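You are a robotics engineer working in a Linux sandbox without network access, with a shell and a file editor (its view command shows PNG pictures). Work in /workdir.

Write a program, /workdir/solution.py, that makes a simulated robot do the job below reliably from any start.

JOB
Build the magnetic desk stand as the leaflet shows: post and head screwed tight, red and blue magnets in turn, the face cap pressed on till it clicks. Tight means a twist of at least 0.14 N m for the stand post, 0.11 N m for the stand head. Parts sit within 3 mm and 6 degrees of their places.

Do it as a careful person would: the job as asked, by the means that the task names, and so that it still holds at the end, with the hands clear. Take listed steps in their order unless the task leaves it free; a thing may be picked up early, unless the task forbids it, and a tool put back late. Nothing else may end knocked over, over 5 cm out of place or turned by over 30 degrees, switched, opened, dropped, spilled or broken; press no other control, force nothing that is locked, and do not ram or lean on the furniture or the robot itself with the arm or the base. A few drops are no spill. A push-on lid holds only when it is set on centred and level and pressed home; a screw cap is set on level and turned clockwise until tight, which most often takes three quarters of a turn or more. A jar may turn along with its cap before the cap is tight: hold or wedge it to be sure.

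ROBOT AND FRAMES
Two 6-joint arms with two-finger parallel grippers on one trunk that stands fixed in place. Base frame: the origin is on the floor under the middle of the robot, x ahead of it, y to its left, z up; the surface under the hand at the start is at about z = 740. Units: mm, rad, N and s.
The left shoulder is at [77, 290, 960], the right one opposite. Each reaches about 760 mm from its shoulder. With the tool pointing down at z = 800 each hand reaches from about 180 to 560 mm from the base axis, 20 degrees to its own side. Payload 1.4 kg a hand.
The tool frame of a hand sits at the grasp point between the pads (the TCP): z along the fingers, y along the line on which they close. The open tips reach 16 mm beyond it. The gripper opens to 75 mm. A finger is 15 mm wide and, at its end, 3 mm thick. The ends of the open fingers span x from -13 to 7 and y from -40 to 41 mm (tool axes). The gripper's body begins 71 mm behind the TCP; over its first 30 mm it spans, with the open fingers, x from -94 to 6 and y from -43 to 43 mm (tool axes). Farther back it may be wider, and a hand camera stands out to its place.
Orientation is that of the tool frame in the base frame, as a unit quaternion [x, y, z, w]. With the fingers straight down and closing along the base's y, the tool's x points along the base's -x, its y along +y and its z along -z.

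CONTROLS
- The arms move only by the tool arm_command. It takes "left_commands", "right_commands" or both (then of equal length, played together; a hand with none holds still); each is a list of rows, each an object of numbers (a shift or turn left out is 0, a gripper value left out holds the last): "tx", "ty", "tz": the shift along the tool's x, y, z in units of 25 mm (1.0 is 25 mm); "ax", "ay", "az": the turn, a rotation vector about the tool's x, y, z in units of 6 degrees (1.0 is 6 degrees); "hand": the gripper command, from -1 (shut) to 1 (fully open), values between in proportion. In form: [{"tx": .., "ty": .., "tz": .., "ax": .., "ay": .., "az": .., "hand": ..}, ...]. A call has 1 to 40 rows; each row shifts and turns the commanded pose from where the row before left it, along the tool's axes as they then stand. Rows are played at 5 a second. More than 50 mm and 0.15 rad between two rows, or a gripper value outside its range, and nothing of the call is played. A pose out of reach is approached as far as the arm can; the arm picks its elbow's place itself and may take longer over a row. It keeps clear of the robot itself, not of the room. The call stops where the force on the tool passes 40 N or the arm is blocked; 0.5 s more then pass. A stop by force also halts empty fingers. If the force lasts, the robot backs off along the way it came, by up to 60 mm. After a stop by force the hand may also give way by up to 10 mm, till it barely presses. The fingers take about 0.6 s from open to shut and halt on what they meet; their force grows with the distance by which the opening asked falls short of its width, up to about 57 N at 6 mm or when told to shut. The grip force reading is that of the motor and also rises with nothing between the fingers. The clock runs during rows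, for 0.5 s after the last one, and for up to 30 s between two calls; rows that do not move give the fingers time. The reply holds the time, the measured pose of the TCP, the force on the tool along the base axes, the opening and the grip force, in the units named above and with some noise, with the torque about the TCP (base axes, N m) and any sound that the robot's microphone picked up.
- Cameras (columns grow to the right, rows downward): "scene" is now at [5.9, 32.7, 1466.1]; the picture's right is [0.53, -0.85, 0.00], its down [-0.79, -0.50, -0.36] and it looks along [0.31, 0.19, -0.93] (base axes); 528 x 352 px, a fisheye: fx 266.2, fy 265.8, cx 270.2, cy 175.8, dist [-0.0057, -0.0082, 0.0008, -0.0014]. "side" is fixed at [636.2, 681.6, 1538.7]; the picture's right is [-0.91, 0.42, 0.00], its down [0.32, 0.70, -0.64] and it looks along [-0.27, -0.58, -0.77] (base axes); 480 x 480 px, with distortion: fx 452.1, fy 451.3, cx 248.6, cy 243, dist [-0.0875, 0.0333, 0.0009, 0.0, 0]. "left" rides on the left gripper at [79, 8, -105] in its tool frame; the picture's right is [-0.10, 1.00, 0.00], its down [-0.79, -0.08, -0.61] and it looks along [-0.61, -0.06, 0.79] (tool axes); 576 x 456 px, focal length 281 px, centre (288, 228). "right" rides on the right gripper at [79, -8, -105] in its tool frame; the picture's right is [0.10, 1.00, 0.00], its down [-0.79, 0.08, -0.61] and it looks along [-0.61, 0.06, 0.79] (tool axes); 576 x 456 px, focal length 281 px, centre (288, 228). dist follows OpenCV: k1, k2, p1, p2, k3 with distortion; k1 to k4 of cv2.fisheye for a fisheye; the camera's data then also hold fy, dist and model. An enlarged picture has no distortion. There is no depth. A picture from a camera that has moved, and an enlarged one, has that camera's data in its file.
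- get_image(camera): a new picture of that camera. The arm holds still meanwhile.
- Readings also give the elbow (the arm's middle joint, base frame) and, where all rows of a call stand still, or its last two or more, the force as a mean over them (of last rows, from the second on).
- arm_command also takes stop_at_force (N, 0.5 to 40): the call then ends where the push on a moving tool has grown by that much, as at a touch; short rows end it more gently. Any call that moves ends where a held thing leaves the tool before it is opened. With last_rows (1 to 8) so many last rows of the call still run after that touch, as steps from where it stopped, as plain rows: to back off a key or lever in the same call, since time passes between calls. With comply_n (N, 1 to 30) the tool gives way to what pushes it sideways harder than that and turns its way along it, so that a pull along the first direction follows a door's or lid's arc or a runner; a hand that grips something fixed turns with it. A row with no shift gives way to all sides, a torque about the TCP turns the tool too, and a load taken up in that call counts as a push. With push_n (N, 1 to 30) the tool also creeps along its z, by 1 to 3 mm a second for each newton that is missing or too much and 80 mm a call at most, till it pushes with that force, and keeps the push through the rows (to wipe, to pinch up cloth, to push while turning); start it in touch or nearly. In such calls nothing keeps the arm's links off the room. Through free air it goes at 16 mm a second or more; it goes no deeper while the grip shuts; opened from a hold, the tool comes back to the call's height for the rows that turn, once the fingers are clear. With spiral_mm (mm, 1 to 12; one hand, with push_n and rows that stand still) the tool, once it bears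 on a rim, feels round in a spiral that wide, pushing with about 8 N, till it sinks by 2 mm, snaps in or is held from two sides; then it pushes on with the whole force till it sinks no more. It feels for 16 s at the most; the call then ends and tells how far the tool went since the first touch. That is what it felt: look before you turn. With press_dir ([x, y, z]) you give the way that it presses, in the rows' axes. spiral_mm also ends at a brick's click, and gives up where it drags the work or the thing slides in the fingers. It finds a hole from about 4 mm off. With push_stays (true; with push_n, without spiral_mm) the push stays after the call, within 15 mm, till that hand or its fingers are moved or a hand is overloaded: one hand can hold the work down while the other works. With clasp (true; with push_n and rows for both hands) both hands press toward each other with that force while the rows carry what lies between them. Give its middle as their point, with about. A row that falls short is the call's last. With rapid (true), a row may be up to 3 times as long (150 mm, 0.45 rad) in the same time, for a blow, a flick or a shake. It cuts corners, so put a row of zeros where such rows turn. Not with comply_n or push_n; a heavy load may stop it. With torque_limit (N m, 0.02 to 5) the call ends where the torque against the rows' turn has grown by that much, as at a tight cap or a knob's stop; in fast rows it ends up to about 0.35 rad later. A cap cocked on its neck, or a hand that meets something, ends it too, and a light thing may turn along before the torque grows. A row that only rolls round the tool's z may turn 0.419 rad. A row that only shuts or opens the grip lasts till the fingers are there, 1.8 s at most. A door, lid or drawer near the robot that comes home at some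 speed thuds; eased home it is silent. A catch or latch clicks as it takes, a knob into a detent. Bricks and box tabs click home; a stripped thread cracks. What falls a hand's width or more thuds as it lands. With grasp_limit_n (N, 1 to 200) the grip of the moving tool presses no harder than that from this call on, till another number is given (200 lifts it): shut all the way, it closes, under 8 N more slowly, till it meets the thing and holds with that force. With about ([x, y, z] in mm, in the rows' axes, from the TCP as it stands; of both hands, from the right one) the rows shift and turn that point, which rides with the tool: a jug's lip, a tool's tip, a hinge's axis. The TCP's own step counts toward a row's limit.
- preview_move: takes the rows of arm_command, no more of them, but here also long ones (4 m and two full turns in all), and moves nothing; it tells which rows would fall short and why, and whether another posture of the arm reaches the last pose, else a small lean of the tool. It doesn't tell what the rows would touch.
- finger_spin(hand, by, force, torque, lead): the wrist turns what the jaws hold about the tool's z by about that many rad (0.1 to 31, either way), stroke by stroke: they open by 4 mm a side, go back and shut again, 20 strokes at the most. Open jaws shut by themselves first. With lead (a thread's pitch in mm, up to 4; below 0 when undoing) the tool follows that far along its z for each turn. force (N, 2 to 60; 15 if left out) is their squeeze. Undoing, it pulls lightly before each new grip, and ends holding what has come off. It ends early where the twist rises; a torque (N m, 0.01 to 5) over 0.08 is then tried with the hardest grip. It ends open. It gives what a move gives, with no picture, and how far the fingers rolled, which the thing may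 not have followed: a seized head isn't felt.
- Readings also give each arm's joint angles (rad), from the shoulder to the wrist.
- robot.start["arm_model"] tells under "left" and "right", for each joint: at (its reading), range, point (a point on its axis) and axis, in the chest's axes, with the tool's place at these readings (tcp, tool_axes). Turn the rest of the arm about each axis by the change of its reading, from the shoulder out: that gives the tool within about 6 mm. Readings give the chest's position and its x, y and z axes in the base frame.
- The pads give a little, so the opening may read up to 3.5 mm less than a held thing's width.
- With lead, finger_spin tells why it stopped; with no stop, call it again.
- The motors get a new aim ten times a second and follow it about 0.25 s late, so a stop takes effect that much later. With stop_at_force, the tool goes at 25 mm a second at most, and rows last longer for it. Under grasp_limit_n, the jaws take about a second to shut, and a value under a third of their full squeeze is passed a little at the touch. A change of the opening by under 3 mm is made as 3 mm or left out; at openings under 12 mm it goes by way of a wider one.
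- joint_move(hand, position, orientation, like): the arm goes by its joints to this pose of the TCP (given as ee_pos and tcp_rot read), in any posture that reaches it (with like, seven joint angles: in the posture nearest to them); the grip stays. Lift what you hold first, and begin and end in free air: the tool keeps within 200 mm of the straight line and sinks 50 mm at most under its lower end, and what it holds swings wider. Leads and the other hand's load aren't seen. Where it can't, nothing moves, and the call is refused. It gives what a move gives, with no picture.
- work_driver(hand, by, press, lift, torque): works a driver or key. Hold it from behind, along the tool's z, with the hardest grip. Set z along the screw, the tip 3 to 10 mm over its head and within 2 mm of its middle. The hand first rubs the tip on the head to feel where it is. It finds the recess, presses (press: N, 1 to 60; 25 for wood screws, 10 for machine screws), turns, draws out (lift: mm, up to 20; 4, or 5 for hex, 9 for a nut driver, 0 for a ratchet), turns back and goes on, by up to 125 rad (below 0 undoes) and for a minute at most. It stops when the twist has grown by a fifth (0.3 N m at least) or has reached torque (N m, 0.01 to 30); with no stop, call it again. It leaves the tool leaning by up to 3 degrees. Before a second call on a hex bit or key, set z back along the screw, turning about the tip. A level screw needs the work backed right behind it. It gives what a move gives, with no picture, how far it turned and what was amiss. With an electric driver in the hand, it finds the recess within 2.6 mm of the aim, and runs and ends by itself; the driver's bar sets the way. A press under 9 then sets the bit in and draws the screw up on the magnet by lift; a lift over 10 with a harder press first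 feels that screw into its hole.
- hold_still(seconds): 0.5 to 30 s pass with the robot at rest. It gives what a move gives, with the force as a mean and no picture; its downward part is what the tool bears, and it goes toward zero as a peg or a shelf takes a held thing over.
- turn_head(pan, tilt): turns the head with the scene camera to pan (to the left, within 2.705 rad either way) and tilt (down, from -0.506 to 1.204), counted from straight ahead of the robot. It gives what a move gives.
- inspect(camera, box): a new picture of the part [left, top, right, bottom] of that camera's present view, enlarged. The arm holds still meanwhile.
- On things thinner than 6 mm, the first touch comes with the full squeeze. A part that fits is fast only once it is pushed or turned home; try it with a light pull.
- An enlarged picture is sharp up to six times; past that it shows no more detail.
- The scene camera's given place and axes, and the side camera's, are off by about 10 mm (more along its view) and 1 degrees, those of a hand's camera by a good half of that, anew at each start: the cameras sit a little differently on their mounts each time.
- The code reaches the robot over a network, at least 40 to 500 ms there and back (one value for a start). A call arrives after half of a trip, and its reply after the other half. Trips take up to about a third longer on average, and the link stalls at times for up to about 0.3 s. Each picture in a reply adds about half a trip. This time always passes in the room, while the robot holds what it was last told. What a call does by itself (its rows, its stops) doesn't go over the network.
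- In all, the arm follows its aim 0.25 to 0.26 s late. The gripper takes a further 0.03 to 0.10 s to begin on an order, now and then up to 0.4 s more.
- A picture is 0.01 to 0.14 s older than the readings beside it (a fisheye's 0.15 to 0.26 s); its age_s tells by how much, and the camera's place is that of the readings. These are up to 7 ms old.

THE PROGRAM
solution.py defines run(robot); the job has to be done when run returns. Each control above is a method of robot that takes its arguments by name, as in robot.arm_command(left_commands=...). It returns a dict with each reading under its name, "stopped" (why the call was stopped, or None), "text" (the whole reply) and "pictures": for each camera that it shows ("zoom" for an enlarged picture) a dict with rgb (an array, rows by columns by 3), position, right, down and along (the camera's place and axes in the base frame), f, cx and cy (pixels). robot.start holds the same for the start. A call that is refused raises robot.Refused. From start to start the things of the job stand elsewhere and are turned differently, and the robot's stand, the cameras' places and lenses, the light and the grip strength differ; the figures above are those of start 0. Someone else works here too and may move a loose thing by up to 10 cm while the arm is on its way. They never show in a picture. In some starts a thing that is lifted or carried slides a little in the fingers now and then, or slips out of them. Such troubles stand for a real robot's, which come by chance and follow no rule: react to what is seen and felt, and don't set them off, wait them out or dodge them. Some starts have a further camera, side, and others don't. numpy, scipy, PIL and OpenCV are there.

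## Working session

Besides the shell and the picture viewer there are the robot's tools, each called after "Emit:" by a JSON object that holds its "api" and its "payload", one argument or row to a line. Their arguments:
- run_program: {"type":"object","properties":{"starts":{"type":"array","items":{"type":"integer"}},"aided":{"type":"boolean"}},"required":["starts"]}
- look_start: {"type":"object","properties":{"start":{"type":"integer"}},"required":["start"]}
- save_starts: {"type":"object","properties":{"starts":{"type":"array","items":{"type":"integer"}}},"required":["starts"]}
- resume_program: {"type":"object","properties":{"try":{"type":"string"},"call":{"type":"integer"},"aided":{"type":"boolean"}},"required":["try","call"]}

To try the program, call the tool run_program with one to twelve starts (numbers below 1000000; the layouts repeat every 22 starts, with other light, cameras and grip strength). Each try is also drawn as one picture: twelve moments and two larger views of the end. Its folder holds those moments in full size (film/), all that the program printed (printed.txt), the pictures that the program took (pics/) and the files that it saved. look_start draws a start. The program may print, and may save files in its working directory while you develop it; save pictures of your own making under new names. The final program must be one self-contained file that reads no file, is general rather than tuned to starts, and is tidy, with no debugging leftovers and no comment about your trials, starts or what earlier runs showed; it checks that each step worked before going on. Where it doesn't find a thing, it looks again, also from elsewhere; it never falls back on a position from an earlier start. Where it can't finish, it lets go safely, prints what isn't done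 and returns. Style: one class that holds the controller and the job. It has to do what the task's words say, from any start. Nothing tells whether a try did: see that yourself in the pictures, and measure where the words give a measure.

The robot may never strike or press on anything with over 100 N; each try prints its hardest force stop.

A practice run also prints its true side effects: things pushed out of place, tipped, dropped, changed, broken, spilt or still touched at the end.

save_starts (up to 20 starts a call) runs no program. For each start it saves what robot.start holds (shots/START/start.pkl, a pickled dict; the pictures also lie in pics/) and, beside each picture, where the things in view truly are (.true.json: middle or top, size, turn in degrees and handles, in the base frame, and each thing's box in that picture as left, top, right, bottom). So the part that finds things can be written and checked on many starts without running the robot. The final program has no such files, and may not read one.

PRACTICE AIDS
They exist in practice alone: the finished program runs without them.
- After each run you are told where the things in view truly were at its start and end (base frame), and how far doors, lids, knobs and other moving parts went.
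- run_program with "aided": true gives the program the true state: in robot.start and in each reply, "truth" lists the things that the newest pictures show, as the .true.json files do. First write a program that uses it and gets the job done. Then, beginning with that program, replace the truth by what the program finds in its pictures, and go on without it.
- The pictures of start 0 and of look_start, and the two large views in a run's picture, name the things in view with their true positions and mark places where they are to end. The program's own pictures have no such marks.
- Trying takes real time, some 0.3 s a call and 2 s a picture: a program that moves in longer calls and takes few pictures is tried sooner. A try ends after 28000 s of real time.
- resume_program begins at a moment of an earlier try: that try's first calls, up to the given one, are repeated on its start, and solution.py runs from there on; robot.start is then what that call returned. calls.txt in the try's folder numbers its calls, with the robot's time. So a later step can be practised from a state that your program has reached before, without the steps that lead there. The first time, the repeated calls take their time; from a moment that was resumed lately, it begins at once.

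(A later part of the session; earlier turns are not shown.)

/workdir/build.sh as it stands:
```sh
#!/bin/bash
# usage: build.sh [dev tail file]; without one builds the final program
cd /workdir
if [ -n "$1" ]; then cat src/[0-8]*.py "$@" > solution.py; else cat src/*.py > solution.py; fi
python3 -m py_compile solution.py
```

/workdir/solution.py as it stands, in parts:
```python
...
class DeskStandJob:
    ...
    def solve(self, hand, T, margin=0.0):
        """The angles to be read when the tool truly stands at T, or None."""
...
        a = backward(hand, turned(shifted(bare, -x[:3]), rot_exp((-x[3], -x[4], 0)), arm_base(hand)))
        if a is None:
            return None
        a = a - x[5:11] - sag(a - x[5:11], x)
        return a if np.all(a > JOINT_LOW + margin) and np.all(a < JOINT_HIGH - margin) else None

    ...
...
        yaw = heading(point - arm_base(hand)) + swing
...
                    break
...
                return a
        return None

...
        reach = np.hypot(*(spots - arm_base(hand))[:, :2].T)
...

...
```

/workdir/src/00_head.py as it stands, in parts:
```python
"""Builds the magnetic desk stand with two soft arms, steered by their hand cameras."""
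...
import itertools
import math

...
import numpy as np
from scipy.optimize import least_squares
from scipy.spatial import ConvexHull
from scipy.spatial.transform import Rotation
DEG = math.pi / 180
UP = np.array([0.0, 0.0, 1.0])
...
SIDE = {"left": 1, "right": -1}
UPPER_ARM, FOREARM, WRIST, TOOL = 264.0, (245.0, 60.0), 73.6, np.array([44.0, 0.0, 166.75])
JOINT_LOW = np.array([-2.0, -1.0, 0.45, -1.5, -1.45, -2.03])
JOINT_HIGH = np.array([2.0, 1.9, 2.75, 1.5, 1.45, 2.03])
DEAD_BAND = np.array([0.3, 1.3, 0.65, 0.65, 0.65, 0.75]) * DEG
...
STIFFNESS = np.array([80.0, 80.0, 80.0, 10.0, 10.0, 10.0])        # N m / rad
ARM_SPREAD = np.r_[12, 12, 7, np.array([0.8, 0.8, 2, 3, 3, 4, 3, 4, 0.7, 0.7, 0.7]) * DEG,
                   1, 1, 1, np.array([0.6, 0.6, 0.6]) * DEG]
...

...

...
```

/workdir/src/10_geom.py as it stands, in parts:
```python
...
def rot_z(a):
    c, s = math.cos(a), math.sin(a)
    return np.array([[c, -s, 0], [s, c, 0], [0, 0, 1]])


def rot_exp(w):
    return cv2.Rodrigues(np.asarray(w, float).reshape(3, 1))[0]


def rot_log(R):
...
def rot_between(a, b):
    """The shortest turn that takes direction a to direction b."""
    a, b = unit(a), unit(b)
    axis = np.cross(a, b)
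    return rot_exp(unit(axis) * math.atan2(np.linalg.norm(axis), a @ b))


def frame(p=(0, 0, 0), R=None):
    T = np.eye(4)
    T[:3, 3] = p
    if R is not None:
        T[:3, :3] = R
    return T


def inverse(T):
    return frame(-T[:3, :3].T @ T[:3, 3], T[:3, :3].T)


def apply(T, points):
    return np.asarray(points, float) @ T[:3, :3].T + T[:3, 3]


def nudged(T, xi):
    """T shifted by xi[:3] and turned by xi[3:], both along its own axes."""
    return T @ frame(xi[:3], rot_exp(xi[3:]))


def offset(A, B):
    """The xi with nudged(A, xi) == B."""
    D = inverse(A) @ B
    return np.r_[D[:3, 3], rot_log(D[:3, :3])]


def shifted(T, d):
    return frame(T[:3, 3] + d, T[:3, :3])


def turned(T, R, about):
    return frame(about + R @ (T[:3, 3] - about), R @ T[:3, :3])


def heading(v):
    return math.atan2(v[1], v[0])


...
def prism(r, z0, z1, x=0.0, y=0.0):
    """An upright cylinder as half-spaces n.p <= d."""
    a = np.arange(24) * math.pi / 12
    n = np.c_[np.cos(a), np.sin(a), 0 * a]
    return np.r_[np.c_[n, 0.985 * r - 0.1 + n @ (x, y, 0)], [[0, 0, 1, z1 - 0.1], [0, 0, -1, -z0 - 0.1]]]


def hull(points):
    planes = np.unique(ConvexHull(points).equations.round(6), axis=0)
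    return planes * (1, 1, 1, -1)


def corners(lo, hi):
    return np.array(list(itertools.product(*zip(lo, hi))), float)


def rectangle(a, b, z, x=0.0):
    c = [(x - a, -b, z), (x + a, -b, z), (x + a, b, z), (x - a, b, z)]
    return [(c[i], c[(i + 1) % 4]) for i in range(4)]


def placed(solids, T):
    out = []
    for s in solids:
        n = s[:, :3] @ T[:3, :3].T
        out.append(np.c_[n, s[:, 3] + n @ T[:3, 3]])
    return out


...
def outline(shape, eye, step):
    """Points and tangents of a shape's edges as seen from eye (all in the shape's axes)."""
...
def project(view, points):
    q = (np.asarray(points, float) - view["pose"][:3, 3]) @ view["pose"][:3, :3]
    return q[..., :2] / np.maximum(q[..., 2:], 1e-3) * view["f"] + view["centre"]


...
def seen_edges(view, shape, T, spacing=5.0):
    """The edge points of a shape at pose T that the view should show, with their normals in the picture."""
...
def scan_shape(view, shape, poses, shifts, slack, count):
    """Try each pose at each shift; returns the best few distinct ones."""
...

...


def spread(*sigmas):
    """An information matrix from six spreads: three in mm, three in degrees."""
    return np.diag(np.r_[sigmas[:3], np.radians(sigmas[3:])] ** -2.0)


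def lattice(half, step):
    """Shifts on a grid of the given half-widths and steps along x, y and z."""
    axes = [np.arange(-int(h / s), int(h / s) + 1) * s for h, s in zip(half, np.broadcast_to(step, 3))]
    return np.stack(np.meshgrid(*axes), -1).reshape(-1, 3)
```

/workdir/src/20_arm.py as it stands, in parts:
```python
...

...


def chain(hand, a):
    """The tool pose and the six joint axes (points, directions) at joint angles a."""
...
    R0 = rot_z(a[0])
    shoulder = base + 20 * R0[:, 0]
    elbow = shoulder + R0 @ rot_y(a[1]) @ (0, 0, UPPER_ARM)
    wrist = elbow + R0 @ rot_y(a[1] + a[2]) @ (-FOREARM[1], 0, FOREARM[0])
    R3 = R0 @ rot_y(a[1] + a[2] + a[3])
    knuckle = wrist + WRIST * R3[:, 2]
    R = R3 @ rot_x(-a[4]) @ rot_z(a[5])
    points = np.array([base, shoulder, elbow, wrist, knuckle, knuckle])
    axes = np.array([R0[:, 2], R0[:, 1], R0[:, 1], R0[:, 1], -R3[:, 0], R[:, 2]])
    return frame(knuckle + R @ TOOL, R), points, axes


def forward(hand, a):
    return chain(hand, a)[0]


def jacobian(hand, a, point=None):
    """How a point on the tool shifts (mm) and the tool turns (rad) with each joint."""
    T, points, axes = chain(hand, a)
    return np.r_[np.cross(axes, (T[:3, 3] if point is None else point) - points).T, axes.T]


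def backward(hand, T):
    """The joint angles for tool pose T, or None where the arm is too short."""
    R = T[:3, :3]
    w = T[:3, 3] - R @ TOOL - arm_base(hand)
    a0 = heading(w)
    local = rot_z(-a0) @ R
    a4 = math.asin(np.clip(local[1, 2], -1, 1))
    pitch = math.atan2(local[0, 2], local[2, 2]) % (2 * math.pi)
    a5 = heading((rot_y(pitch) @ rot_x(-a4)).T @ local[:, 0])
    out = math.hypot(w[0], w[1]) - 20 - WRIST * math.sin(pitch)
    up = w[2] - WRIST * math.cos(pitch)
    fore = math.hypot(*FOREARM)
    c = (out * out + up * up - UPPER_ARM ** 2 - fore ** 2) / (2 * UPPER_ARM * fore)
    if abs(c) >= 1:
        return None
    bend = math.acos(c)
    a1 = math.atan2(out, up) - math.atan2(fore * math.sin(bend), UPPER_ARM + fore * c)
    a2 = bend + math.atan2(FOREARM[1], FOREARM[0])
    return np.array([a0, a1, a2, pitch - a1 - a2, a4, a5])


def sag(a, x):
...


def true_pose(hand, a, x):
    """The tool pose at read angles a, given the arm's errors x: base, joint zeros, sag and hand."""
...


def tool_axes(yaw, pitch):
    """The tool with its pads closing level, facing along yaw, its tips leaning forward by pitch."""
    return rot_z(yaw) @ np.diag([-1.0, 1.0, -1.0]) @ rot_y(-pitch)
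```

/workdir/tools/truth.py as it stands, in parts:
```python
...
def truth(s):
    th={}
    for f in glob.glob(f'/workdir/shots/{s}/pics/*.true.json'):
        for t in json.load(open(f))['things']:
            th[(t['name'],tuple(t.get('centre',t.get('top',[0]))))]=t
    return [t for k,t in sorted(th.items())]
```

View /workdir/v/m.png

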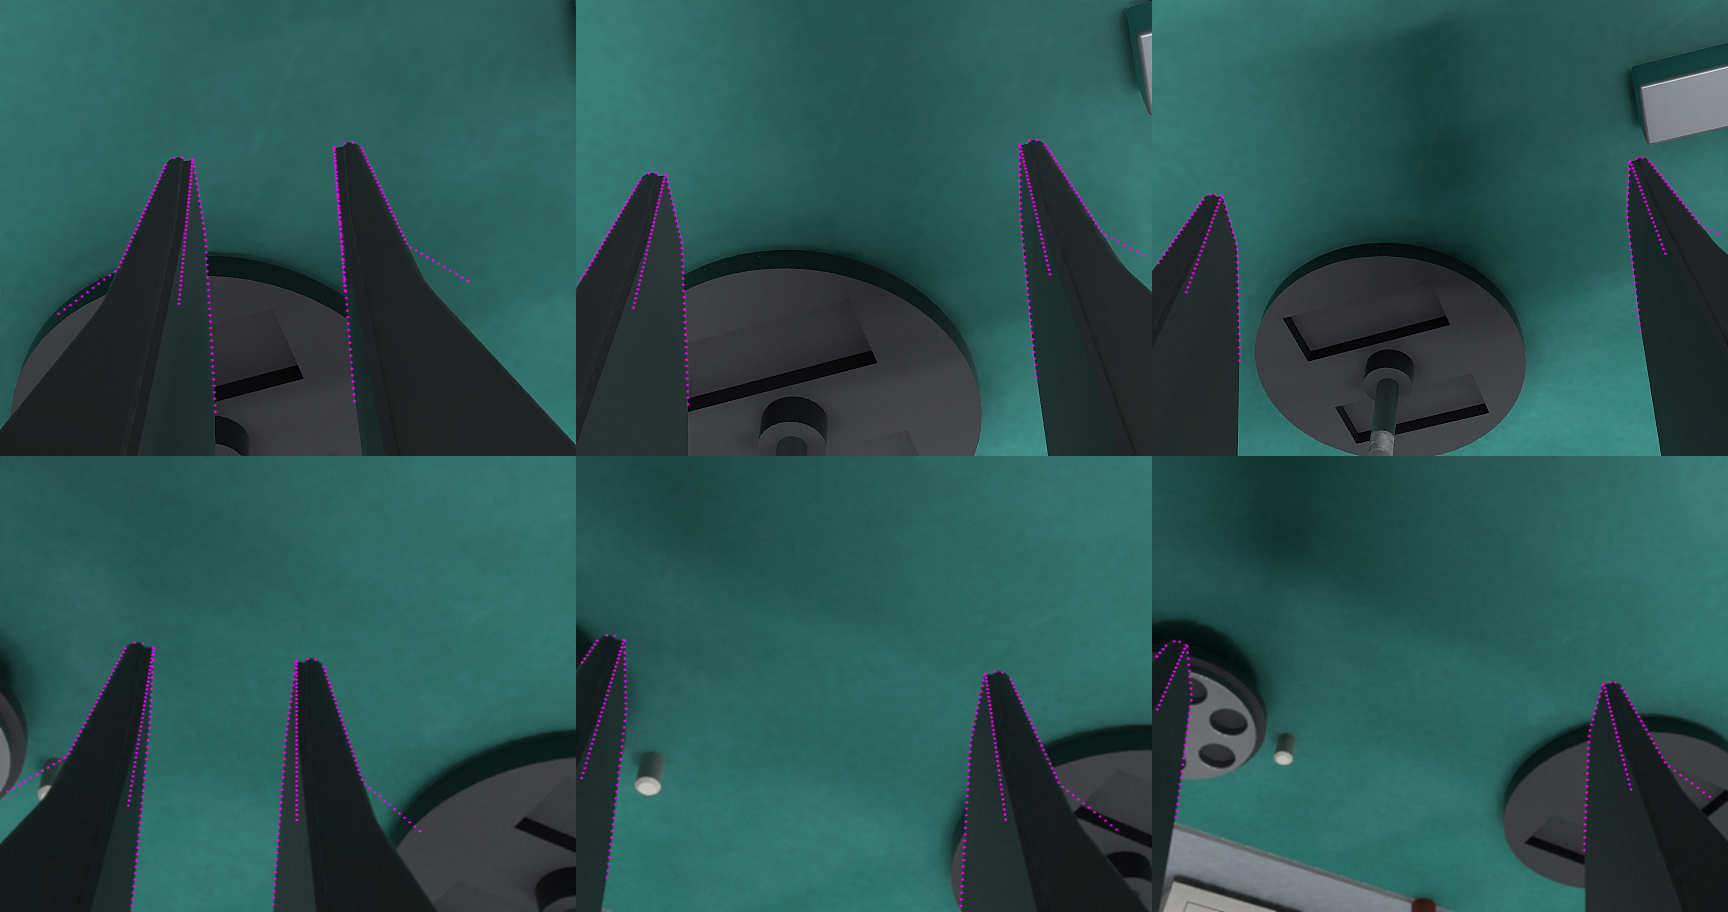

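```bash
cd /workdir
cat > src/15_parts.py <<'E'

# ---------------------------------------------------------------- the parts and the gripper

def turned_shape(rims, walls, body, **more):
    """A round part: its rims (z, r), the walls whose sides show (r, z0, z1) and its bulk (r, z0, z1)."""
    circles = [(0, 0, z, r) for z, r in rims] + more.pop("holes", [])
    return dict(circles=circles, walls=walls, solids=[prism(*b) for b in body], **more)


POCKETS = [(18.2 * math.cos(a), 18.2 * math.sin(a)) for a in np.arange(6) * math.pi / 3]
MAGNET = turned_shape([(12, 5.2), (11.2, 6), (0.8, 6)], [(6, 1, 11)], [(6, 0.8, 11.2), (5.2, 0, 12)])
SHAPES = {
    "foot": turned_shape([(8, 50), (0, 50), (18, 8.9), (8, 8.9), (56, 3.1)], [(4, 18, 55), (8.9, 8, 18)],
                         [(50, 0, 8), (8.9, 8, 18), (4, 18, 55)],
                         lines=rectangle(10.75, 27.75, 8, 23) + rectangle(10.75, 27.75, 8, -23)),
    "ballast": dict(lines=rectangle(9.6, 26.7, 14.9) + rectangle(10, 27, 0.4),
                    solids=[hull(corners((-9.8, -26.8, 0), (9.8, 26.8, 14.6)))]),
    "cover": turned_shape([(12.6, 49), (0, 50), (25, 12.4), (12.6, 12.4), (25, 4.8)], [(12.4, 13, 25)],
                          [(50, 0, 12), (12.4, 12, 25)]),
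    "ring": turned_shape([(10, 11.33), (9.33, 12), (0.67, 12), (9.33, 4.57)], [(12, 1, 9)], [(12, 0.7, 9.3)]),
    "post": turned_shape([(86, 9.6), (0, 10), (96, 3.1)], [(10, 0, 86), (4, 86, 95)], [(10, 0, 85.7), (4, 85, 95)]),
    "head": turned_shape([(23, 26.8), (19, 29.5), (14.4, 29.5)], [], [(26.8, 19, 23), (29.5, 14.4, 19), (10, 0, 15)],
                         holes=[(x, y, 23, 6.5) for x, y in POCKETS]),
    "red": MAGNET,
    "blue": MAGNET,
    "cap": turned_shape([(16, 27), (0, 29.5)], [(29.5, 0, 14)], [(29.5, 0, 14.5), (27, 0, 16)]),
}


def finger_point(width, side, x, z, depth=1.0):
    """A point of a finger in the tool frame; depth runs from its pad (0) to its back (1)."""
    thickness = 2.9 + 0.178 * (16 - z) + 0.25 * min(max(-14 - z, 0), 35)
    return x, side * (width / 2 + depth * thickness), z


def finger_back(z):
    return -4 - 0.886 * (16 - z)


def finger_shape(width):
    """The edges of both fingertips that the hand's camera sees against the mat."""
    lines = []
    for side in (-1, 1):
        ends = (((7, 15.3, 1), (7, -12, 1)), ((7, 16.25, 0.27), (7, 16.25, 0.9)), ((7, 16, 0), (-4, 16, 0)),
                ((-4, 16, 0), (finger_back(0), 0, 0)))
        lines += [[finger_point(width, side, *end) for end in pair] for pair in ends]
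    return dict(lines=lines)


def finger_solids(width):
    return [hull([finger_point(width - 0.6, side, x, z, depth) for z in zs for x in (7.3, finger_back(z) - 0.3)
                  for depth in (0, 1.2)]) for side in (-1, 1) for zs in ((16.5, -14), (-14, -71))]


@functools.lru_cache(maxsize=None)
def gripper_balls(width):
    """Balls (x, y, z, r) in the tool frame that cover the fingers, the gripper's body and its camera."""
    balls = []
    for z, step, r in [(z, 3, 0) for z in (16, 13, 10, 7, 4)] + [(z, 7, 1) for z in (0, -6, -12, -20)] + \
                      [(z, 14, 4) for z in (-32, -45, -58)]:
        for x in np.linspace(7, finger_back(z), int((7 - finger_back(z)) / step) + 2):
            balls += [(*finger_point(width, side, x, z, depth), r) for side in (-1, 1) for depth in (0, 1)]
    balls += [(*p, 12) for p in lattice((45, 36, 18), 18 - 1e-6) + (-42, 0, -99)]
    balls += [(x, y, z, 16) for x, z in ((80, -108), (55, -122), (25, -135)) for y in (-8, 8)]
    return np.array(balls)


def part_balls(kind):
    points, _ = outline(SHAPES[kind], np.array([500.0, 0, 0]), 8)
    return np.c_[points, np.zeros(len(points))]


def moved_balls(T, balls):
    return np.c_[apply(T, balls[:, :3]), balls[:, 3]]


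def clearance(balls, solids):
    """The least room between some balls and some convex solids."""
    return min(float(((balls[:, :3] @ s[:, :3].T - s[:, 3]).max(1) - balls[:, 3]).min()) for s in solids)


def grip_pose(kind, yaw, pitch):
    """Where the tool holds a part, in the part's axes."""
    R = tool_axes(yaw, pitch)
    lowest = min((R @ (x, 0, 16))[2] for x in (-4, 7))
    x, y, _ = R @ (1.5 + 3.5 * pitch, 0, 16)
    return frame((-x, -y, GRIPS[kind].height - lowest), R)

E
python3 - <<'E'
s=open('/workdir/src/00_head.py').read()
s=s.replace("import itertools\n","import collections\nimport functools\nimport itertools\n").replace("from scipy.spatial import ConvexHull","from scipy.optimize import least_squares\nfrom scipy.spatial import ConvexHull")
s=s.replace("STIFFNESS =","""ALL_JOINTS = np.ones(6, bool)
ELBOW_STILL = np.array([1, 1, 0, 1, 1, 1], bool)
FINE_JOINTS = np.array([1, 0, 0, 1, 1, 1], bool)
SHOULDER = np.array([0, 1, 0, 0, 0, 0], bool)
STIFFNESS =""")
s+='''
# The bench (mm).
TABLE, MAT = 740.0, 752.0
PALLET = (150.0, 350.0)   # half sizes

# How a part is held: its width, the fingertips' height over its bottom, the play on each side, the squeeze (N).
Grip = collections.namedtuple("Grip", "width height play squeeze")
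GRIPS = {"ballast": Grip(54, 6, 7, 40), "cover": Grip(24.8, 15.5, 8, 40), "ring": Grip(24, 2.5, 7, 30),
         "post": Grip(20, 45, 8, 40), "head": Grip(59, 9, 7, 40), "red": Grip(12, 5, 5, 25),
         "blue": Grip(12, 5, 5, 25), "cap": Grip(59, 4, 7, 25)}
'''
open('/workdir/src/00_head.py','w').write(s)
E
cat > src/30_ctrl.py <<'E'

class Trouble(Exception):
    """A step did not work out."""


class DeskStandJob:
    def __init__(self, robot):
        self.robot = robot
        self.now = robot.start
        self.aim = {hand: self.angles(hand) for hand in SIDE}
        self.lag = {hand: np.array([-DEAD_BAND, DEAD_BAND]) for hand in SIDE}
        self.errors = {hand: np.zeros(len(ARM_SPREAD)) for hand in SIDE}
        self.sightings = {hand: [] for hand in SIDE}
        self.lens = {hand: inverse(self.read_pose(hand)) @ self.given_pose(robot.start["pictures"][hand])
                     for hand in SIDE}
        self.out = set(SIDE)        # the hands that are not parked
        self.held = None            # the part in a hand; its "grasp" is its pose in the tool frame
        self.parts = []             # each with its "kind", its "pose" and whether it is "built" in
        self.foot = None
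        self.pallet = None
        self.bench = []             # the solids of the table, the pallet and the leaflet

    # ------------------------------------------------------------ readings

    def read_pose(self, hand):
        return frame(self.now[hand + "_ee_pos"], Rotation.from_quat(self.now[hand + "_tcp_rot"]).as_matrix())

    @staticmethod
    def given_pose(picture):
        u, _, v = np.linalg.svd(np.array([picture["right"], picture["down"], picture["along"]], float).T)
        return frame(picture["position"], u @ v)

    def angles(self, hand):
        """The joint angles, made finer with the tool's pose, since all readings are rounded."""
        q, s = self.now[hand + "_joint angles"], SIDE[hand]
        a = np.array([-s * q[0], q[1], q[3], q[4], s * (q[5] - math.pi / 2), -s * q[6]])
        T, read = forward(hand, a), self.read_pose(hand)
        weight = np.r_[[1 / 0.08] * 3, [1 / 0.001] * 3]
        J = jacobian(hand, a) * weight[:, None]
        miss = np.r_[read[:3, 3] - T[:3, 3], rot_log(read[:3, :3] @ T[:3, :3].T)] * weight
        return a + np.linalg.solve(J.T @ J + np.eye(6) / 0.0006 ** 2, J.T @ miss)

    def tool(self, hand, a=None):
        return true_pose(hand, self.angles(hand) if a is None else a, self.errors[hand])

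    def opening(self, hand):
        return self.now[hand + "_gripper_width"]

    # ------------------------------------------------------------ joint angles for a pose

    def solve(self, hand, T, margin=0.0):
        """The angles to be read when the tool truly stands at T, or None."""
        x = self.errors[hand]
        base = np.array([60.0, 300.0 * SIDE[hand], 960.0])
        bare = T @ inverse(nudged(np.eye(4), x[14:20]))
        a = backward(hand, turned(shifted(bare, -x[:3]), rot_exp((-x[3], -x[4], 0)), base))
        if a is None:
            return None
        a = a - x[5:11] - sag(hand, a - x[5:11], x)
        return a if np.all(a > JOINT_LOW + margin) and np.all(a < JOINT_HIGH - margin) else None

    def solve_with(self, hand, T, point, free, a=None, slide=False):
        """Angles near a that put a point of the tool where T has it, and the rest near T, by the free joints.

        With slide, the shoulder is to do the last part of the way later."""
        a = self.angles(hand) if a is None else a.copy()
        start = a.copy()
        moving = free | (SHOULDER & slide)
        weight = np.r_[10, 10, 10, 150, 150, 150]
        for _ in range(4):
            now = self.tool(hand, a)
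            here = apply(now, point)
            miss = np.r_[apply(T, point) - here, rot_log(T[:3, :3] @ now[:3, :3].T)]
            J = jacobian(hand, a + self.errors[hand][5:11], here)[:, moving]
            a[moving] += np.linalg.lstsq(J * weight[:, None], miss * weight, rcond=None)[0]
        return np.clip(np.where(free, a, start), JOINT_LOW, JOINT_HIGH)

    # ------------------------------------------------------------ moving

    def play(self, hand, aims, width=None, rest=0, **options):
        """Lead the motors through a list of joint aims, one row each unless a step is too long."""
        rows, last = [], self.aim[hand]
        for aim in aims:
            for n in itertools.count(1):
                poses = [forward(hand, last + (aim - last) * k / n) for k in range(n + 1)]
                steps = np.array([offset(A, B) for A, B in zip(poses, poses[1:])])
                if np.linalg.norm(steps[:, :3], axis=1).max() < 45 and np.linalg.norm(steps[:, 3:], axis=1).max() < 0.14:
                    break
            rows += [dict(zip(("tx", "ty", "tz", "ax", "ay", "az"), map(float, np.r_[s[:3] / 25, s[3:] / (6 * DEG)])))
                     for s in steps]
            last = aim
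        rows += [{"tx": 0.0} for _ in range(rest)]
        if width is not None:
            rows[0]["hand"] = float(np.clip(width / 37.55 - 1, -1, 1))
        self.aim[hand] = last
        for first in range(0, len(rows), 40):
            self.now = self.robot.arm_command(**{hand + "_commands": rows[first:first + 40]}, **options)
            if self.now["stopped"]:
                self.regain(hand)
                raise Trouble("the arm was stopped: " + self.now["stopped"])

    def regain(self, hand):
        """After a stop the motors' aim is not known: give them the present pose as a new one."""
        stopped, a = self.now["stopped"], self.angles(hand)
        self.now = self.robot.joint_move(hand=hand, position=list(self.now[hand + "_ee_pos"]),
                                         orientation=list(self.now[hand + "_tcp_rot"]),
                                         like=list(self.now[hand + "_joint angles"]))
        self.now["stopped"], self.aim[hand] = stopped, a

    def steer(self, hand, goal, free=ALL_JOINTS, pace=30.0, width=None, touching=False):
        """Take the free joints to goal. Friction keeps each behind its aim, so aim ahead by the lag last seen."""
        start = self.angles(hand)
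        step = np.where(free, goal - start, 0)
        way = np.sign(step) * (np.abs(step) > 0.02 * DEG)
        low, high = self.lag[hand]
        lead = (high + low + way * (high - low)) / 2
        rows = math.ceil(max(np.abs(step * (450, 450, 400, 300, 250, 250)).max() / pace, 1))
        first = 0 if rows > 1 else 1
        self.play(hand, [start + lead + step * k / rows for k in range(first, rows + 1)], width, rest=1)
        if not touching:
            seen = np.clip(self.aim[hand] - self.angles(hand), -3 * DEAD_BAND, 3 * DEAD_BAND)
            self.lag[hand] = np.array([np.where(way < 0, seen, low), np.where(way > 0, seen, high)])

    def trim(self, hand, T, point, within=0.3, slide=True, touching=False):
        """Line a point of the tool up with where T has it, by the joints that move finely."""
        for _ in range(6):
            start = self.angles(hand)
            goal = self.solve_with(hand, T, point, FINE_JOINTS, slide=slide)
            miss = apply(self.tool(hand, goal), point) - apply(self.tool(hand), point)
            if np.linalg.norm(miss) < within and np.abs(goal - start).max() < 0.7 * DEG:
                break
            self.steer(hand, goal, FINE_JOINTS & (np.abs(goal - start) > (0.03, 0, 0, 0.03, 0.04, 0.3) * np.array(DEG)),
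                       touching=touching)

    def glide(self, hand, T, point, pace=8.0, touching=False):
        """A short move up or down with the elbow kept still."""
        self.steer(hand, self.solve_with(hand, T, point, ELBOW_STILL), ELBOW_STILL, pace, touching=touching)

    def set_jaws(self, hand, width, squeeze=200):
        middle = self.angles(hand) + self.lag[hand].mean(0)
        self.play(hand, [middle], width, rest=6 if width == 0 else 3, grasp_limit_n=squeeze)

    # ------------------------------------------------------------ room to move

    def obstacles(self, but=()):
        solids = list(self.bench)
        for part in self.parts:
            if part is not self.held and not any(part is p for p in but):
                solids += placed(SHAPES[part["kind"]]["solids"], part["pose"])
        return solids

    def travel(self, hand, goal, width=None):
        """Go to far joint angles, over whatever is in the way and no higher."""
        for other in self.out - {hand}:
            self.park(other)
        self.out.add(hand)
        balls = gripper_balls(round(max(width or 0, self.opening(hand))))
        if self.held:
            balls = np.r_[balls, moved_balls(self.held["grasp"], part_balls(self.held["kind"]))]
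        solids, start = self.obstacles(), self.angles(hand)

        def room(a):
            return clearance(moved_balls(self.tool(hand, a), balls), solids)

        def raised(a, z):
            for _ in range(4):
                turn = (z - self.tool(hand, a)[2, 3]) / 400
                a = np.clip(a + max(turn, 0) * np.array([0, -1, 0, 1, 0, 0]), JOINT_LOW, JOINT_HIGH)
            return a

        level = max(self.tool(hand, a)[2, 3] for a in (start, goal))
        for z in level + np.arange(0, 300, 15):
            up, over = raised(start, z), raised(goal, z)
            n = int(np.abs(over - up).max() / 0.04) + 2
            if not solids or all(room(a) > 15 for a in np.linspace(up, over, n)):
                break
        pace = 25 if self.held else 40
        for a, b in ((start, up), (up, over), (over, goal)):
            if np.abs(b - a).max() > 0.3 * DEG:
                self.steer(hand, b, pace=pace, width=width if b is not up else None)

    def park(self, hand):
        others, self.out = self.out - {hand}, {hand}
        s = SIDE[hand]
        self.travel(hand, backward(hand, frame((208, 476 * s, 980), tool_axes(s * 50 * DEG, 0))))
        self.out = others

    # ------------------------------------------------------------ cameras

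    def zoom(self, camera, box):
        self.now = self.robot.inspect(camera=camera, box=[int(round(b)) for b in box])
        return self.now["pictures"]["zoom"]

    def look(self, hand, points, margin):
        """An enlarged view of some points, with margin mm around them, through the hand's camera."""
        whole = self.robot.start["pictures"][hand]
        size = np.array(whole["rgb"].shape[1::-1], float)
        camera = {"pose": self.tool(hand) @ self.lens[hand], "f": whole["f"], "centre": size / 2}
        px = project(camera, points)
        pad = margin * whole["f"] / np.linalg.norm(np.mean(points, 0) - camera["pose"][:3, 3])
        low, high = np.clip(px.min(0) - pad, 0, size), np.clip(px.max(0) + pad, 0, size)
        half = size / 2 * np.clip(((high - low) / size).max(), 1 / 6, 1)
        middle = np.clip((low + high) / 2, half, size - half)
        view = make_view(self.zoom(hand, np.r_[middle - half, middle + half]), self.tool(hand) @ self.lens[hand])
        view["hand"], view["angles"] = hand, self.angles(hand)
        view["fingers"] = placed(finger_solids(self.opening(hand)), self.tool(hand))
        return view

    def screened(self, view, *but):
        """The view, knowing what hides what: the fingers and all parts but those named."""
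        view["screens"] = list(view["fingers"])
        for part in self.parts:
            if not any(part is p for p in but):
                pose = self.tool(view["hand"]) @ part["grasp"] if part is self.held else part["pose"]
                view["screens"] += placed(SHAPES[part["kind"]]["solids"], pose)
        return view

    # ------------------------------------------------------------ calibration

    def learn(self, view, seen, info, known, doubt):
        """Correct the arm's errors with a part that was seen at one pose and is known to be at another."""
        hand = view["hand"]
        weight = np.linalg.inv(np.linalg.inv(info + spread(300, 300, 300, 300, 300, 300)) + np.linalg.inv(doubt))
        in_tool = inverse(self.tool(hand, view["angles"])) @ seen
        self.sightings[hand].append((view["angles"], in_tool, known, np.linalg.cholesky(weight).T))

        def misses(y):
            out = [W @ offset(known, true_pose(hand, a, y * ARM_SPREAD) @ rel) for a, rel, known, W in self.sightings[hand]]
            return np.concatenate([m / (1 + m @ m / 20) ** 0.25 for m in out] + [y])

        self.errors[hand] = ARM_SPREAD * least_squares(misses, self.errors[hand] / ARM_SPREAD, method="lm", ftol=1e-3).x
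        return self.tool(hand, view["angles"]) @ in_tool

    def stance(self, hand, point, distance, swing, pitch):
        """Angles at which the hand's camera looks at a point from that far, or None."""
        yaw = heading(point - (60, 300 * SIDE[hand], 0)) + swing
        for more in np.arange(0, 30, 5) * DEG:
            camera = frame(R=tool_axes(yaw, pitch + more)) @ self.lens[hand]
            T = frame(point - camera[:3, 3] - distance * camera[:3, 2], tool_axes(yaw, pitch + more))
            for _ in range(12):
                if clearance(moved_balls(T, gripper_balls(60)), self.obstacles()) > (25 if self.sightings[hand] else 50):
                    break
                T = shifted(T, 10 * UP)
            a = self.solve(hand, T, 0.15)
            if a is not None:
                return a
        return None

    def free_spots(self, hand, radius):
        """Places on the mat with the room around each, those handy for the hand first."""
        spots = apply(self.pallet, lattice((PALLET[0] - radius - 8, PALLET[1] - radius - 8, 0), 20))
        gaps = [np.hypot(*(spots - p["pose"][:3, 3])[:, :2].T) - part_balls(p["kind"])[:, :2].max()
                for p in self.parts if p is not self.held]
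        gaps += [np.hypot(*(spots - apply(self.pallet, (75, 135 * s, 0)))[:, :2].T) - 5 for s in (-1, 1)]
        room = np.min(gaps, 0) - radius
        reach = np.hypot(spots[:, 0] - 60, spots[:, 1] - 300 * SIDE[hand])
        order = np.argsort(np.abs(reach - 400) / 10 - np.minimum(room, 45))
        return [spots[i] for i in order if room[i] > 15]

    def find_fingers(self, hand):
        """Find where the camera sits on its gripper, from the fingertips seen against the mat."""
        for spot in self.free_spots(hand, 40)[::5][:5]:
            a = self.stance(hand, spot, 230, 0, 0)
            if a is None:
                continue
            self.travel(hand, a, width=56)
            self.set_jaws(hand, 56)
            tool, shape = self.tool(hand), finger_shape(self.opening(hand))
            view = self.look(hand, apply(tool, np.vstack(shape["lines"])), 12)
            prior = tool, spread(6, 6, 6, 0.6, 0.6, 0.6)
            guesses = scan_shape(view, shape, [tool], lattice((15, 15, 12), (0.7, 0.7, 6)) @ view["pose"][:3, :3].T, 3, 8)
            T, _, share = max((fit_shape(view, shape, T, prior) for T in guesses), key=lambda fit: fit[2])
            if share > 0.8:
                self.lens[hand] = inverse(T) @ view["pose"]
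                return
        raise Trouble("the %s camera does not show its fingertips" % hand)

    def calibrate(self, hand):
        """Learn how the arm's true pose differs from its readings, by looking at the foot from several sides."""
        if self.sightings[hand]:
            return
        self.find_fingers(hand)
        self.sight_stand(hand)

    def sight_stand(self, hand):
        foot, known = self.foot, self.foot["pose"]
        points = apply(known, part_balls("foot")[:, :3])
        for distance, swing, pitch, doubt in ((270, 0, 5, 60), (220, 0, 15, 15), (210, 35, 20, 15), (210, -35, 20, 15),
                                              (330, 15, -5, 10), (180, 0, 32, 8), (190, -10, 0, 8)):
            a = self.stance(hand, known[:3, 3] + 15 * UP, distance, swing * DEG, pitch * DEG)
            if a is None:
                continue
            self.travel(hand, a, width=75)
            doubt = doubt if self.sightings[hand] else 60
            view = self.screened(self.look(hand, points, doubt), foot)
            seen, info, share = find_shape(view, SHAPES["foot"], known, doubt, 5)
            if share > 0.4:
                self.learn(view, seen, info, known, spread(0.4, 0.4, 0.4, 0.2, 0.2, 0.2))
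        if len(self.sightings[hand]) < 4:
            self.sightings[hand] = []
            raise Trouble("the %s camera does not show the foot" % hand)
E
python3 - <<'E'
s=open('/workdir/src/20_arm.py').read()
old=s[s.index("def true_pose"):s.index("def tool_axes")]
new='''def sag(hand, a, x):
    """How far the arm's own weight bends each joint beyond its reading."""
    forearm = FOREARM[0] * math.sin(a[1] + a[2]) - FOREARM[1] * math.cos(a[1] + a[2])
    out = np.cumsum([WRIST * math.sin(a[1] + a[2] + a[3]), forearm, UPPER_ARM * math.sin(a[1])])[::-1]
    return np.r_[0, x[11:14] * out / 500, 0, 0]


def true_pose(hand, a, x):
    """The tool pose at read angles a, given the arm's errors x: base, joint zeros, sag and hand."""
    T = forward(hand, a + x[5:11] + sag(a, x))
    return nudged(shifted(turned(T, rot_exp((x[3], x[4], 0)), arm_base(hand)), x[:3]), x[14:20])


'''.replace("def sag(hand, a, x)","def sag(a, x)")
s=s.replace(old,new).replace("def chain(hand, a):",'''def arm_base(hand):
    return np.array([60.0, 300.0 * SIDE[hand], 960.0])


def chain(hand, a):''').replace("    base = np.array([60.0, 300.0 * SIDE[hand], 960.0])\n    R0","    base = arm_base(hand)\n    R0").replace("- (60, 300 * SIDE[hand], 960)","- arm_base(hand)")
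open('/workdir/src/20_arm.py','w').write(s)
s=open('/workdir/src/30_ctrl.py').read()
s=s.replace("        base = np.array([60.0, 300.0 * SIDE[hand], 960.0])\n","").replace("-x[4], 0)), base))","-x[4], 0)), arm_base(hand)))").replace("sag(hand, a - x[5:11], x)","sag(a - x[5:11], x)").replace("point - (60, 300 * SIDE[hand], 0)","point - arm_base(hand)").replace("np.hypot(spots[:, 0] - 60, spots[:, 1] - 300 * SIDE[hand])","np.hypot(*(spots - arm_base(hand))[:, :2].T)")
open('/workdir/src/30_ctrl.py','w').write(s)
s=open('/workdir/src/10_geom.py').read()
s=s.replace('''def spread(''','''def find_shape(view, shape, T, doubt, lean, turns=(0,)):
    """Search for a shape within doubt mm of T, across the line of sight, and fit it; lean is in degrees."""
    to_it = T[:3, 3] - view["pose"][:3, 3]
    pixel = np.linalg.norm(to_it) / view["f"]
    slack = int(np.clip(doubt / pixel / 20, 3, 7))
    across = rot_between(UP, -to_it)
    depth = min(doubt, 20) if doubt > 10 else 0
    shifts = lattice((doubt, doubt, depth), (slack * pixel, slack * pixel, 10)) @ across.T
    guesses = scan_shape(view, shape, [T @ frame(R=rot_z(t)) for t in turns], shifts, slack, 5)
    doubts = spread(doubt, doubt, doubt, lean, lean, 15)
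    fits = [fit_shape(view, shape, G, (G, doubts), (3 * slack, 2 * slack, 6, 4, 2.5, 2)) for G in guesses]
    return max(fits, key=lambda fit: fit[2], default=(T, np.zeros((6, 6)), 0.0))


def spread(''')
open('/workdir/src/10_geom.py','w').write(s)
E
cat > dev/base.py <<'E'

import pickle,time,os,sys
np.set_printoptions(precision=2,suppress=True,linewidth=200)
KIND={'stand foot':'foot','ballast weight':'ballast','foot cover':'cover','trim ring':'ring','stand post':'post','stand head':'head','red magnet':'red','blue magnet':'blue','face cap':'cap'}
LOG=open('log.txt','w')
def say(*a):
    LOG.write(' '.join(('%.2f'%x if isinstance(x,float) else str(x)) for x in a)+'\n');LOG.flush()
VIEWS=[];_fit=fit_shape;_make=make_view
def make_view(p,pose):
    v=_make(p,pose);v['n']=len(VIEWS);v['fits']={};VIEWS.append(v)
    for o in VIEWS[:-3]:
        o.pop('edges',None)
    return v
def name_of(shape):
    return next((k for k,s in SHAPES.items() if s is shape),'other')
def fit_shape(view,shape,T,prior,*a,**k):
    r=_fit(view,shape,T,prior,*a,**k);n=name_of(shape)
    if 'fits' in view:
        key=(n,tuple(np.round(prior[0][:2,3]/25)) if n in('red','ballast') else 0)
        if r[2]>view['fits'].get(key,(0,0,-1))[2]:view['fits'][key]=(n,r[0],r[2],seen_edges(view,shape,r[0],7)[1],list(view['screens']))
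    return r
def dump(j):
    os.makedirs('v',exist_ok=True)
    for v in VIEWS:
        im=v['rgb'].copy()
        for i,((n,T,s,px,_),col) in enumerate(zip(v['fits'].values(),[(255,0,255),(255,255,0),(0,255,255),(255,128,0)]*20)):
            for p in px: cv2.circle(im,tuple(np.round(p*16).astype(int)),10,col,-1,cv2.LINE_AA,4)
            cv2.putText(im,'%s %.2f'%(n,s),(5,30+16*i),0,.5,col)
        cv2.imwrite('v/%03d.png'%v['n'],im[...,::-1])
    pickle.dump([{k:x for k,x in v.items() if k not in('lab','edges')} for v in VIEWS],open('views.pkl','wb'))
class Spy:
    def __init__(s,r):s.r=r;s.start=r.start;s.Refused=r.Refused;s.n=0
    def __getattr__(s,k):
        f=getattr(s.r,k)
        def g(**kw):
            s.n+=1;r=f(**kw);s.last=r
            t=[l for l in r['text'].split('\n') if any(w in l.lower() for w in('sound','click','thud','crack','heard','short','stopped'))]
            if t or r.get('stopped'):say('  !call',s.n,k,r.get('stopped'),t)
            return r
        return g
STATE=('aim','lag','errors','sightings','lens','out','held','parts','foot','pallet','bench')
def save(j,tag):
    pickle.dump({k:v for k,v in j.__dict__.items() if k not in('robot','now')},open('state_%s.pkl'%tag,'wb'));say('STATE',tag,'call',j.robot.n)
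def load(j,path):
    j.__dict__.update(pickle.load(open(path,'rb')))
def from_truth(j,s):
    sys.path.insert(0,'/workdir/tools');from truth import truth
    for t in truth(s%22):
        c=np.array(t['centre'])
        if t['name']=='desk stand pallet':j.pallet=frame((c[0],c[1],MAT))
        if t['name'] in KIND:
            k=KIND[t['name']];yaw=t['yaw']*DEG+(math.pi/2 if k in('ballast','foot') else 0)
            j.parts.append(dict(kind=k,pose=frame((c[0],c[1],t['foot_top_z'][0]),rot_z(yaw)),built=k=='foot'))
    j.foot=next(p for p in j.parts if p['kind']=='foot')
    box=lambda lo,hi:hull(apply(j.pallet,corners(lo,hi)))
    j.bench=[box((-210,-900,-300),(700,900,-12)),box((-150,-350,-12),(150,350,0)),hull(apply(j.pallet,[(x,y,z) for y in(-300,370) for x,z in((175,-12),(320,230),(450,230),(450,-12))]))]
E
cat > dev/t1.py <<'E'
def run(robot):
    robot=Spy(robot);j=DeskStandJob(robot)
    try:
        for h in SIDE:j.park(h)
        from_truth(j,0)
        _learn=j.learn
        def learn(view,seen,info,known,doubt):
            e=offset(known,seen);r=_learn(view,seen,info,known,doubt);f=offset(known,r)
            say('view',view['n'],e[:3],e[3:]/DEG,'after',f[:3],f[3:]/DEG);return r
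        j.learn=learn
        for h in ('right','left'):
            t=time.time();j.calibrate(h);say(h,time.time()-t,j.errors[h][:3],j.errors[h][3:14]/DEG,j.errors[h][14:17],j.errors[h][17:]/DEG,j.lens[h][:3,3])
        save(j,'cal')
        h='left';pt=np.array([0,0,16.])
        for p in ((400,120,775),(440,250,775),(330,80,775),(470,120,900)):
            T=frame(p,tool_axes(heading(p-arm_base(h)),20*DEG));a=j.solve(h,T)
            rep=lambda tag:say(tag,apply(j.tool(h),pt)-apply(T,pt),rot_log(j.tool(h)[:3,:3]@T[:3,:3].T)/DEG,'lag',(j.aim[h]-j.angles(h))/DEG,robot.n)
            j.travel(h,j.solve_with(h,shifted(T,35*UP),pt,ELBOW_STILL,a));rep('hover')
            for k in range(2):
                j.glide(h,shifted(T,15*UP),pt);rep('15')
                j.glide(h,T,pt);rep('0')
                j.trim(h,shifted(T,(apply(j.tool(h),pt)-apply(T,pt))[2]*UP),pt,.2);rep('trim')
                j.glide(h,shifted(T,35*UP),pt);rep('35')
    finally:dump(j)
E
./build.sh dev/base.py dev/t1.py
```

```text
(no output)
```

Emit:
{"api": "run_program", "payload": {
  "starts": [0]
}}

```text
start 0: the program crashed; ended at 21 s after 8 calls; force stops 0; side effects: none; picture: runs/011_start0/film.png
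truly, at the start (base frame, mm): ballast weight middle [345.0, 185.0, 759.0], turned -87.0 degrees; ballast weight middle [410.0, 185.0, 759.0], turned -94.0 degrees; foot cover middle [530.0, 374.0, 764.0], turned -153.0 degrees; trim ring middle [365.0, 315.0, 757.0], turned -90.0 degrees; red magnet middle [608.0, 64.0, 746.0], turned 130.0 degrees; blue magnet middle [437.0, -108.0, 758.0], turned 151.0 degrees; red magnet middle [411.0, -69.0, 758.0], turned 22.0 degrees; blue magnet middle [298.0, -106.0, 758.0], turned -91.0 degrees; red magnet middle [400.0, -216.0, 758.0], turned -90.0 degrees; blue magnet middle [340.0, -216.0, 758.0], turned -90.0 degrees; stand post middle [515.0, 185.0, 800.0], turned -90.0 degrees; stand head middle [543.0, -94.0, 763.0], turned 141.0 degrees; face cap middle [572.0, -243.0, 760.0], turned -43.0 degrees; desk stand pallet middle [440.0, 50.0, 751.0], turned -90.0 degrees; stand foot middle [480.0, 50.0, 780.0], turned -90.0 degrees
truly, at the end (base frame, mm): ballast weight middle [345.0, 185.0, 759.0], turned -87.0 degrees; ballast weight middle [410.0, 185.0, 759.0], turned -94.0 degrees; foot cover middle [530.0, 374.0, 764.0], turned -153.0 degrees; trim ring middle [365.0, 315.0, 757.0], turned -90.0 degrees; red magnet middle [608.0, 64.0, 746.0], turned 130.0 degrees; blue magnet middle [437.0, -108.0, 758.0], turned 151.0 degrees; red magnet middle [411.0, -69.0, 758.0], turned 22.0 degrees; blue magnet middle [298.0, -106.0, 758.0], turned -91.0 degrees; red magnet middle [400.0, -216.0, 758.0], turned -90.0 degrees; blue magnet middle [340.0, -216.0, 758.0], turned -90.0 degrees; stand post middle [515.0, 185.0, 800.0], turned -90.0 degrees; stand head middle [543.0, -94.0, 763.0], turned 141.0 degrees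; face cap middle [572.0, -243.0, 760.0], turned -43.0 degrees; desk stand pallet middle [440.0, 50.0, 751.0], turned -90.0 degrees; stand foot middle [480.0, 50.0, 780.0], turned -90.0 degrees; desk stand leaflet middle [746.0, 27.0, 873.0], turned -85.0 degrees
Traceback (most recent call last):
  File "solution.py", line 872, in run
    t=time.time();j.calibrate(h);say(h,time.time()-t,j.errors[h][:3],j.errors[h][3:14]/DEG,j.errors[h][14:17],j.errors[h][17:]/DEG,j.lens[h][:3,3])
                  ~~~~~~~~~~~^^^
  File "solution.py", line 785, in calibrate
    self.find_fingers(hand)
    ~~~~~~~~~~~~~~~~~^^^^^^
  File "solution.py", line 772, in find_fingers
    view = self.look(hand, apply(tool, np.vstack(shape["lines"])), 12)
  File "solution.py", line 707, in look
    view = make_view(self.zoom(hand, np.r_[middle - half, middle + half]), self.tool(hand) @ self.lens[hand])
                                                                           ~~~~~~~~~^^^^^^
  File "solution.py", line 548, in tool
    return true_pose(hand, self.angles(hand) if a is None else a, self.errors[hand])
                           ~~~~~~~~~~~^^^^^^
  File "solution.py", line 539, in angles
    q, s = self.now[hand + "_joint angles"], SIDE[hand]
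           ~~~~~~~~^^^^^^^^^^^^^^^^^^^^^^^^
KeyError: 'right_joint angles'
```

```bash
cd /workdir && python3 - <<'E'
s=open('/workdir/src/30_ctrl.py').read()
s=s.replace('''        self.now = self.robot.inspect(camera=camera, box=[int(round(b)) for b in box])
        return self.now["pictures"]["zoom"]''','''        return self.robot.inspect(camera=camera, box=[int(round(b)) for b in box])["pictures"]["zoom"]''')
open('/workdir/src/30_ctrl.py','w').write(s)
s=open('/workdir/dev/t1.py').read()
s=s.replace("say('view',view['n'],","say('view',view['n'],(inverse(j.read_pose(view['hand']))@j.given_pose(robot.last['pictures']['zoom']))[:3,3],")
open('/workdir/dev/t1.py','w').write(s)
E
./build.sh dev/base.py dev/t1.py
```

```text
(no output)
```

Emit:
{"api": "run_program", "payload": {
  "starts": [0]
}}

```text
start 0: the program crashed; ended at 109 s after 56 calls; force stops 0; side effects: none; picture: runs/012_start0/film.png
truly, at the start (base frame, mm): ballast weight middle [345.0, 185.0, 759.0], turned -87.0 degrees; ballast weight middle [410.0, 185.0, 759.0], turned -94.0 degrees; foot cover middle [530.0, 374.0, 764.0], turned -153.0 degrees; trim ring middle [365.0, 315.0, 757.0], turned -90.0 degrees; red magnet middle [608.0, 64.0, 746.0], turned 130.0 degrees; blue magnet middle [437.0, -108.0, 758.0], turned 151.0 degrees; red magnet middle [411.0, -69.0, 758.0], turned 22.0 degrees; blue magnet middle [298.0, -106.0, 758.0], turned -91.0 degrees; red magnet middle [400.0, -216.0, 758.0], turned -90.0 degrees; blue magnet middle [340.0, -216.0, 758.0], turned -90.0 degrees; stand post middle [515.0, 185.0, 800.0], turned -90.0 degrees; stand head middle [543.0, -94.0, 763.0], turned 141.0 degrees; face cap middle [572.0, -243.0, 760.0],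 turned -43.0 degrees; desk stand pallet middle [440.0, 50.0, 751.0], turned -90.0 degrees; stand foot middle [480.0, 50.0, 780.0], turned -90.0 degrees
truly, at the end (base frame, mm): ballast weight middle [345.0, 185.0, 759.0], turned -87.0 degrees; ballast weight middle [410.0, 185.0, 759.0], turned -94.0 degrees; foot cover middle [530.0, 374.0, 764.0], turned -153.0 degrees; trim ring middle [365.0, 315.0, 757.0], turned -90.0 degrees; red magnet middle [608.0, 64.0, 746.0], turned 130.0 degrees; blue magnet middle [437.0, -108.0, 758.0], turned 151.0 degrees; red magnet middle [411.0, -69.0, 758.0], turned 22.0 degrees; blue magnet middle [298.0, -106.0, 758.0], turned -91.0 degrees; red magnet middle [400.0, -216.0, 758.0], turned -90.0 degrees; blue magnet middle [340.0, -216.0, 758.0], turned -90.0 degrees; stand post middle [515.0, 185.0, 800.0], turned -90.0 degrees; stand head middle [543.0, -94.0, 763.0], turned 141.0 degrees; face cap middle [572.0, -243.0, 760.0], turned -43.0 degrees; stand foot middle [480.0, 50.0, 780.0], turned -90.0 degrees; desk stand pallet middle [440.0, 50.0, 751.0], turned -90.0 degrees; desk stand leaflet middle [746.0, 27.0, 873.0], turned -85.0 degrees
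Traceback (most recent call last):
  File "solution.py", line 872, in run
    save(j,'cal')
    ~~~~^^^^^^^^^
  File "solution.py", line 846, in save
    pickle.dump({k:v for k,v in j.__dict__.items() if k not in('robot','now')},open('state_%s.pkl'%tag,'wb'));say('STATE',tag,'call',j.robot.n)
    ~~~~~~~~~~~^^^^^^^^^^^^^^^^^^^^^^^^^^^^^^^^^^^^^^^^^^^^^^^^^^^^^^^^^^^^^^^^^^^^^^^^^^^^^^^^^^^^^^^^^^^^^^
AttributeError: Can't get local object 'run.<locals>.learn'
```

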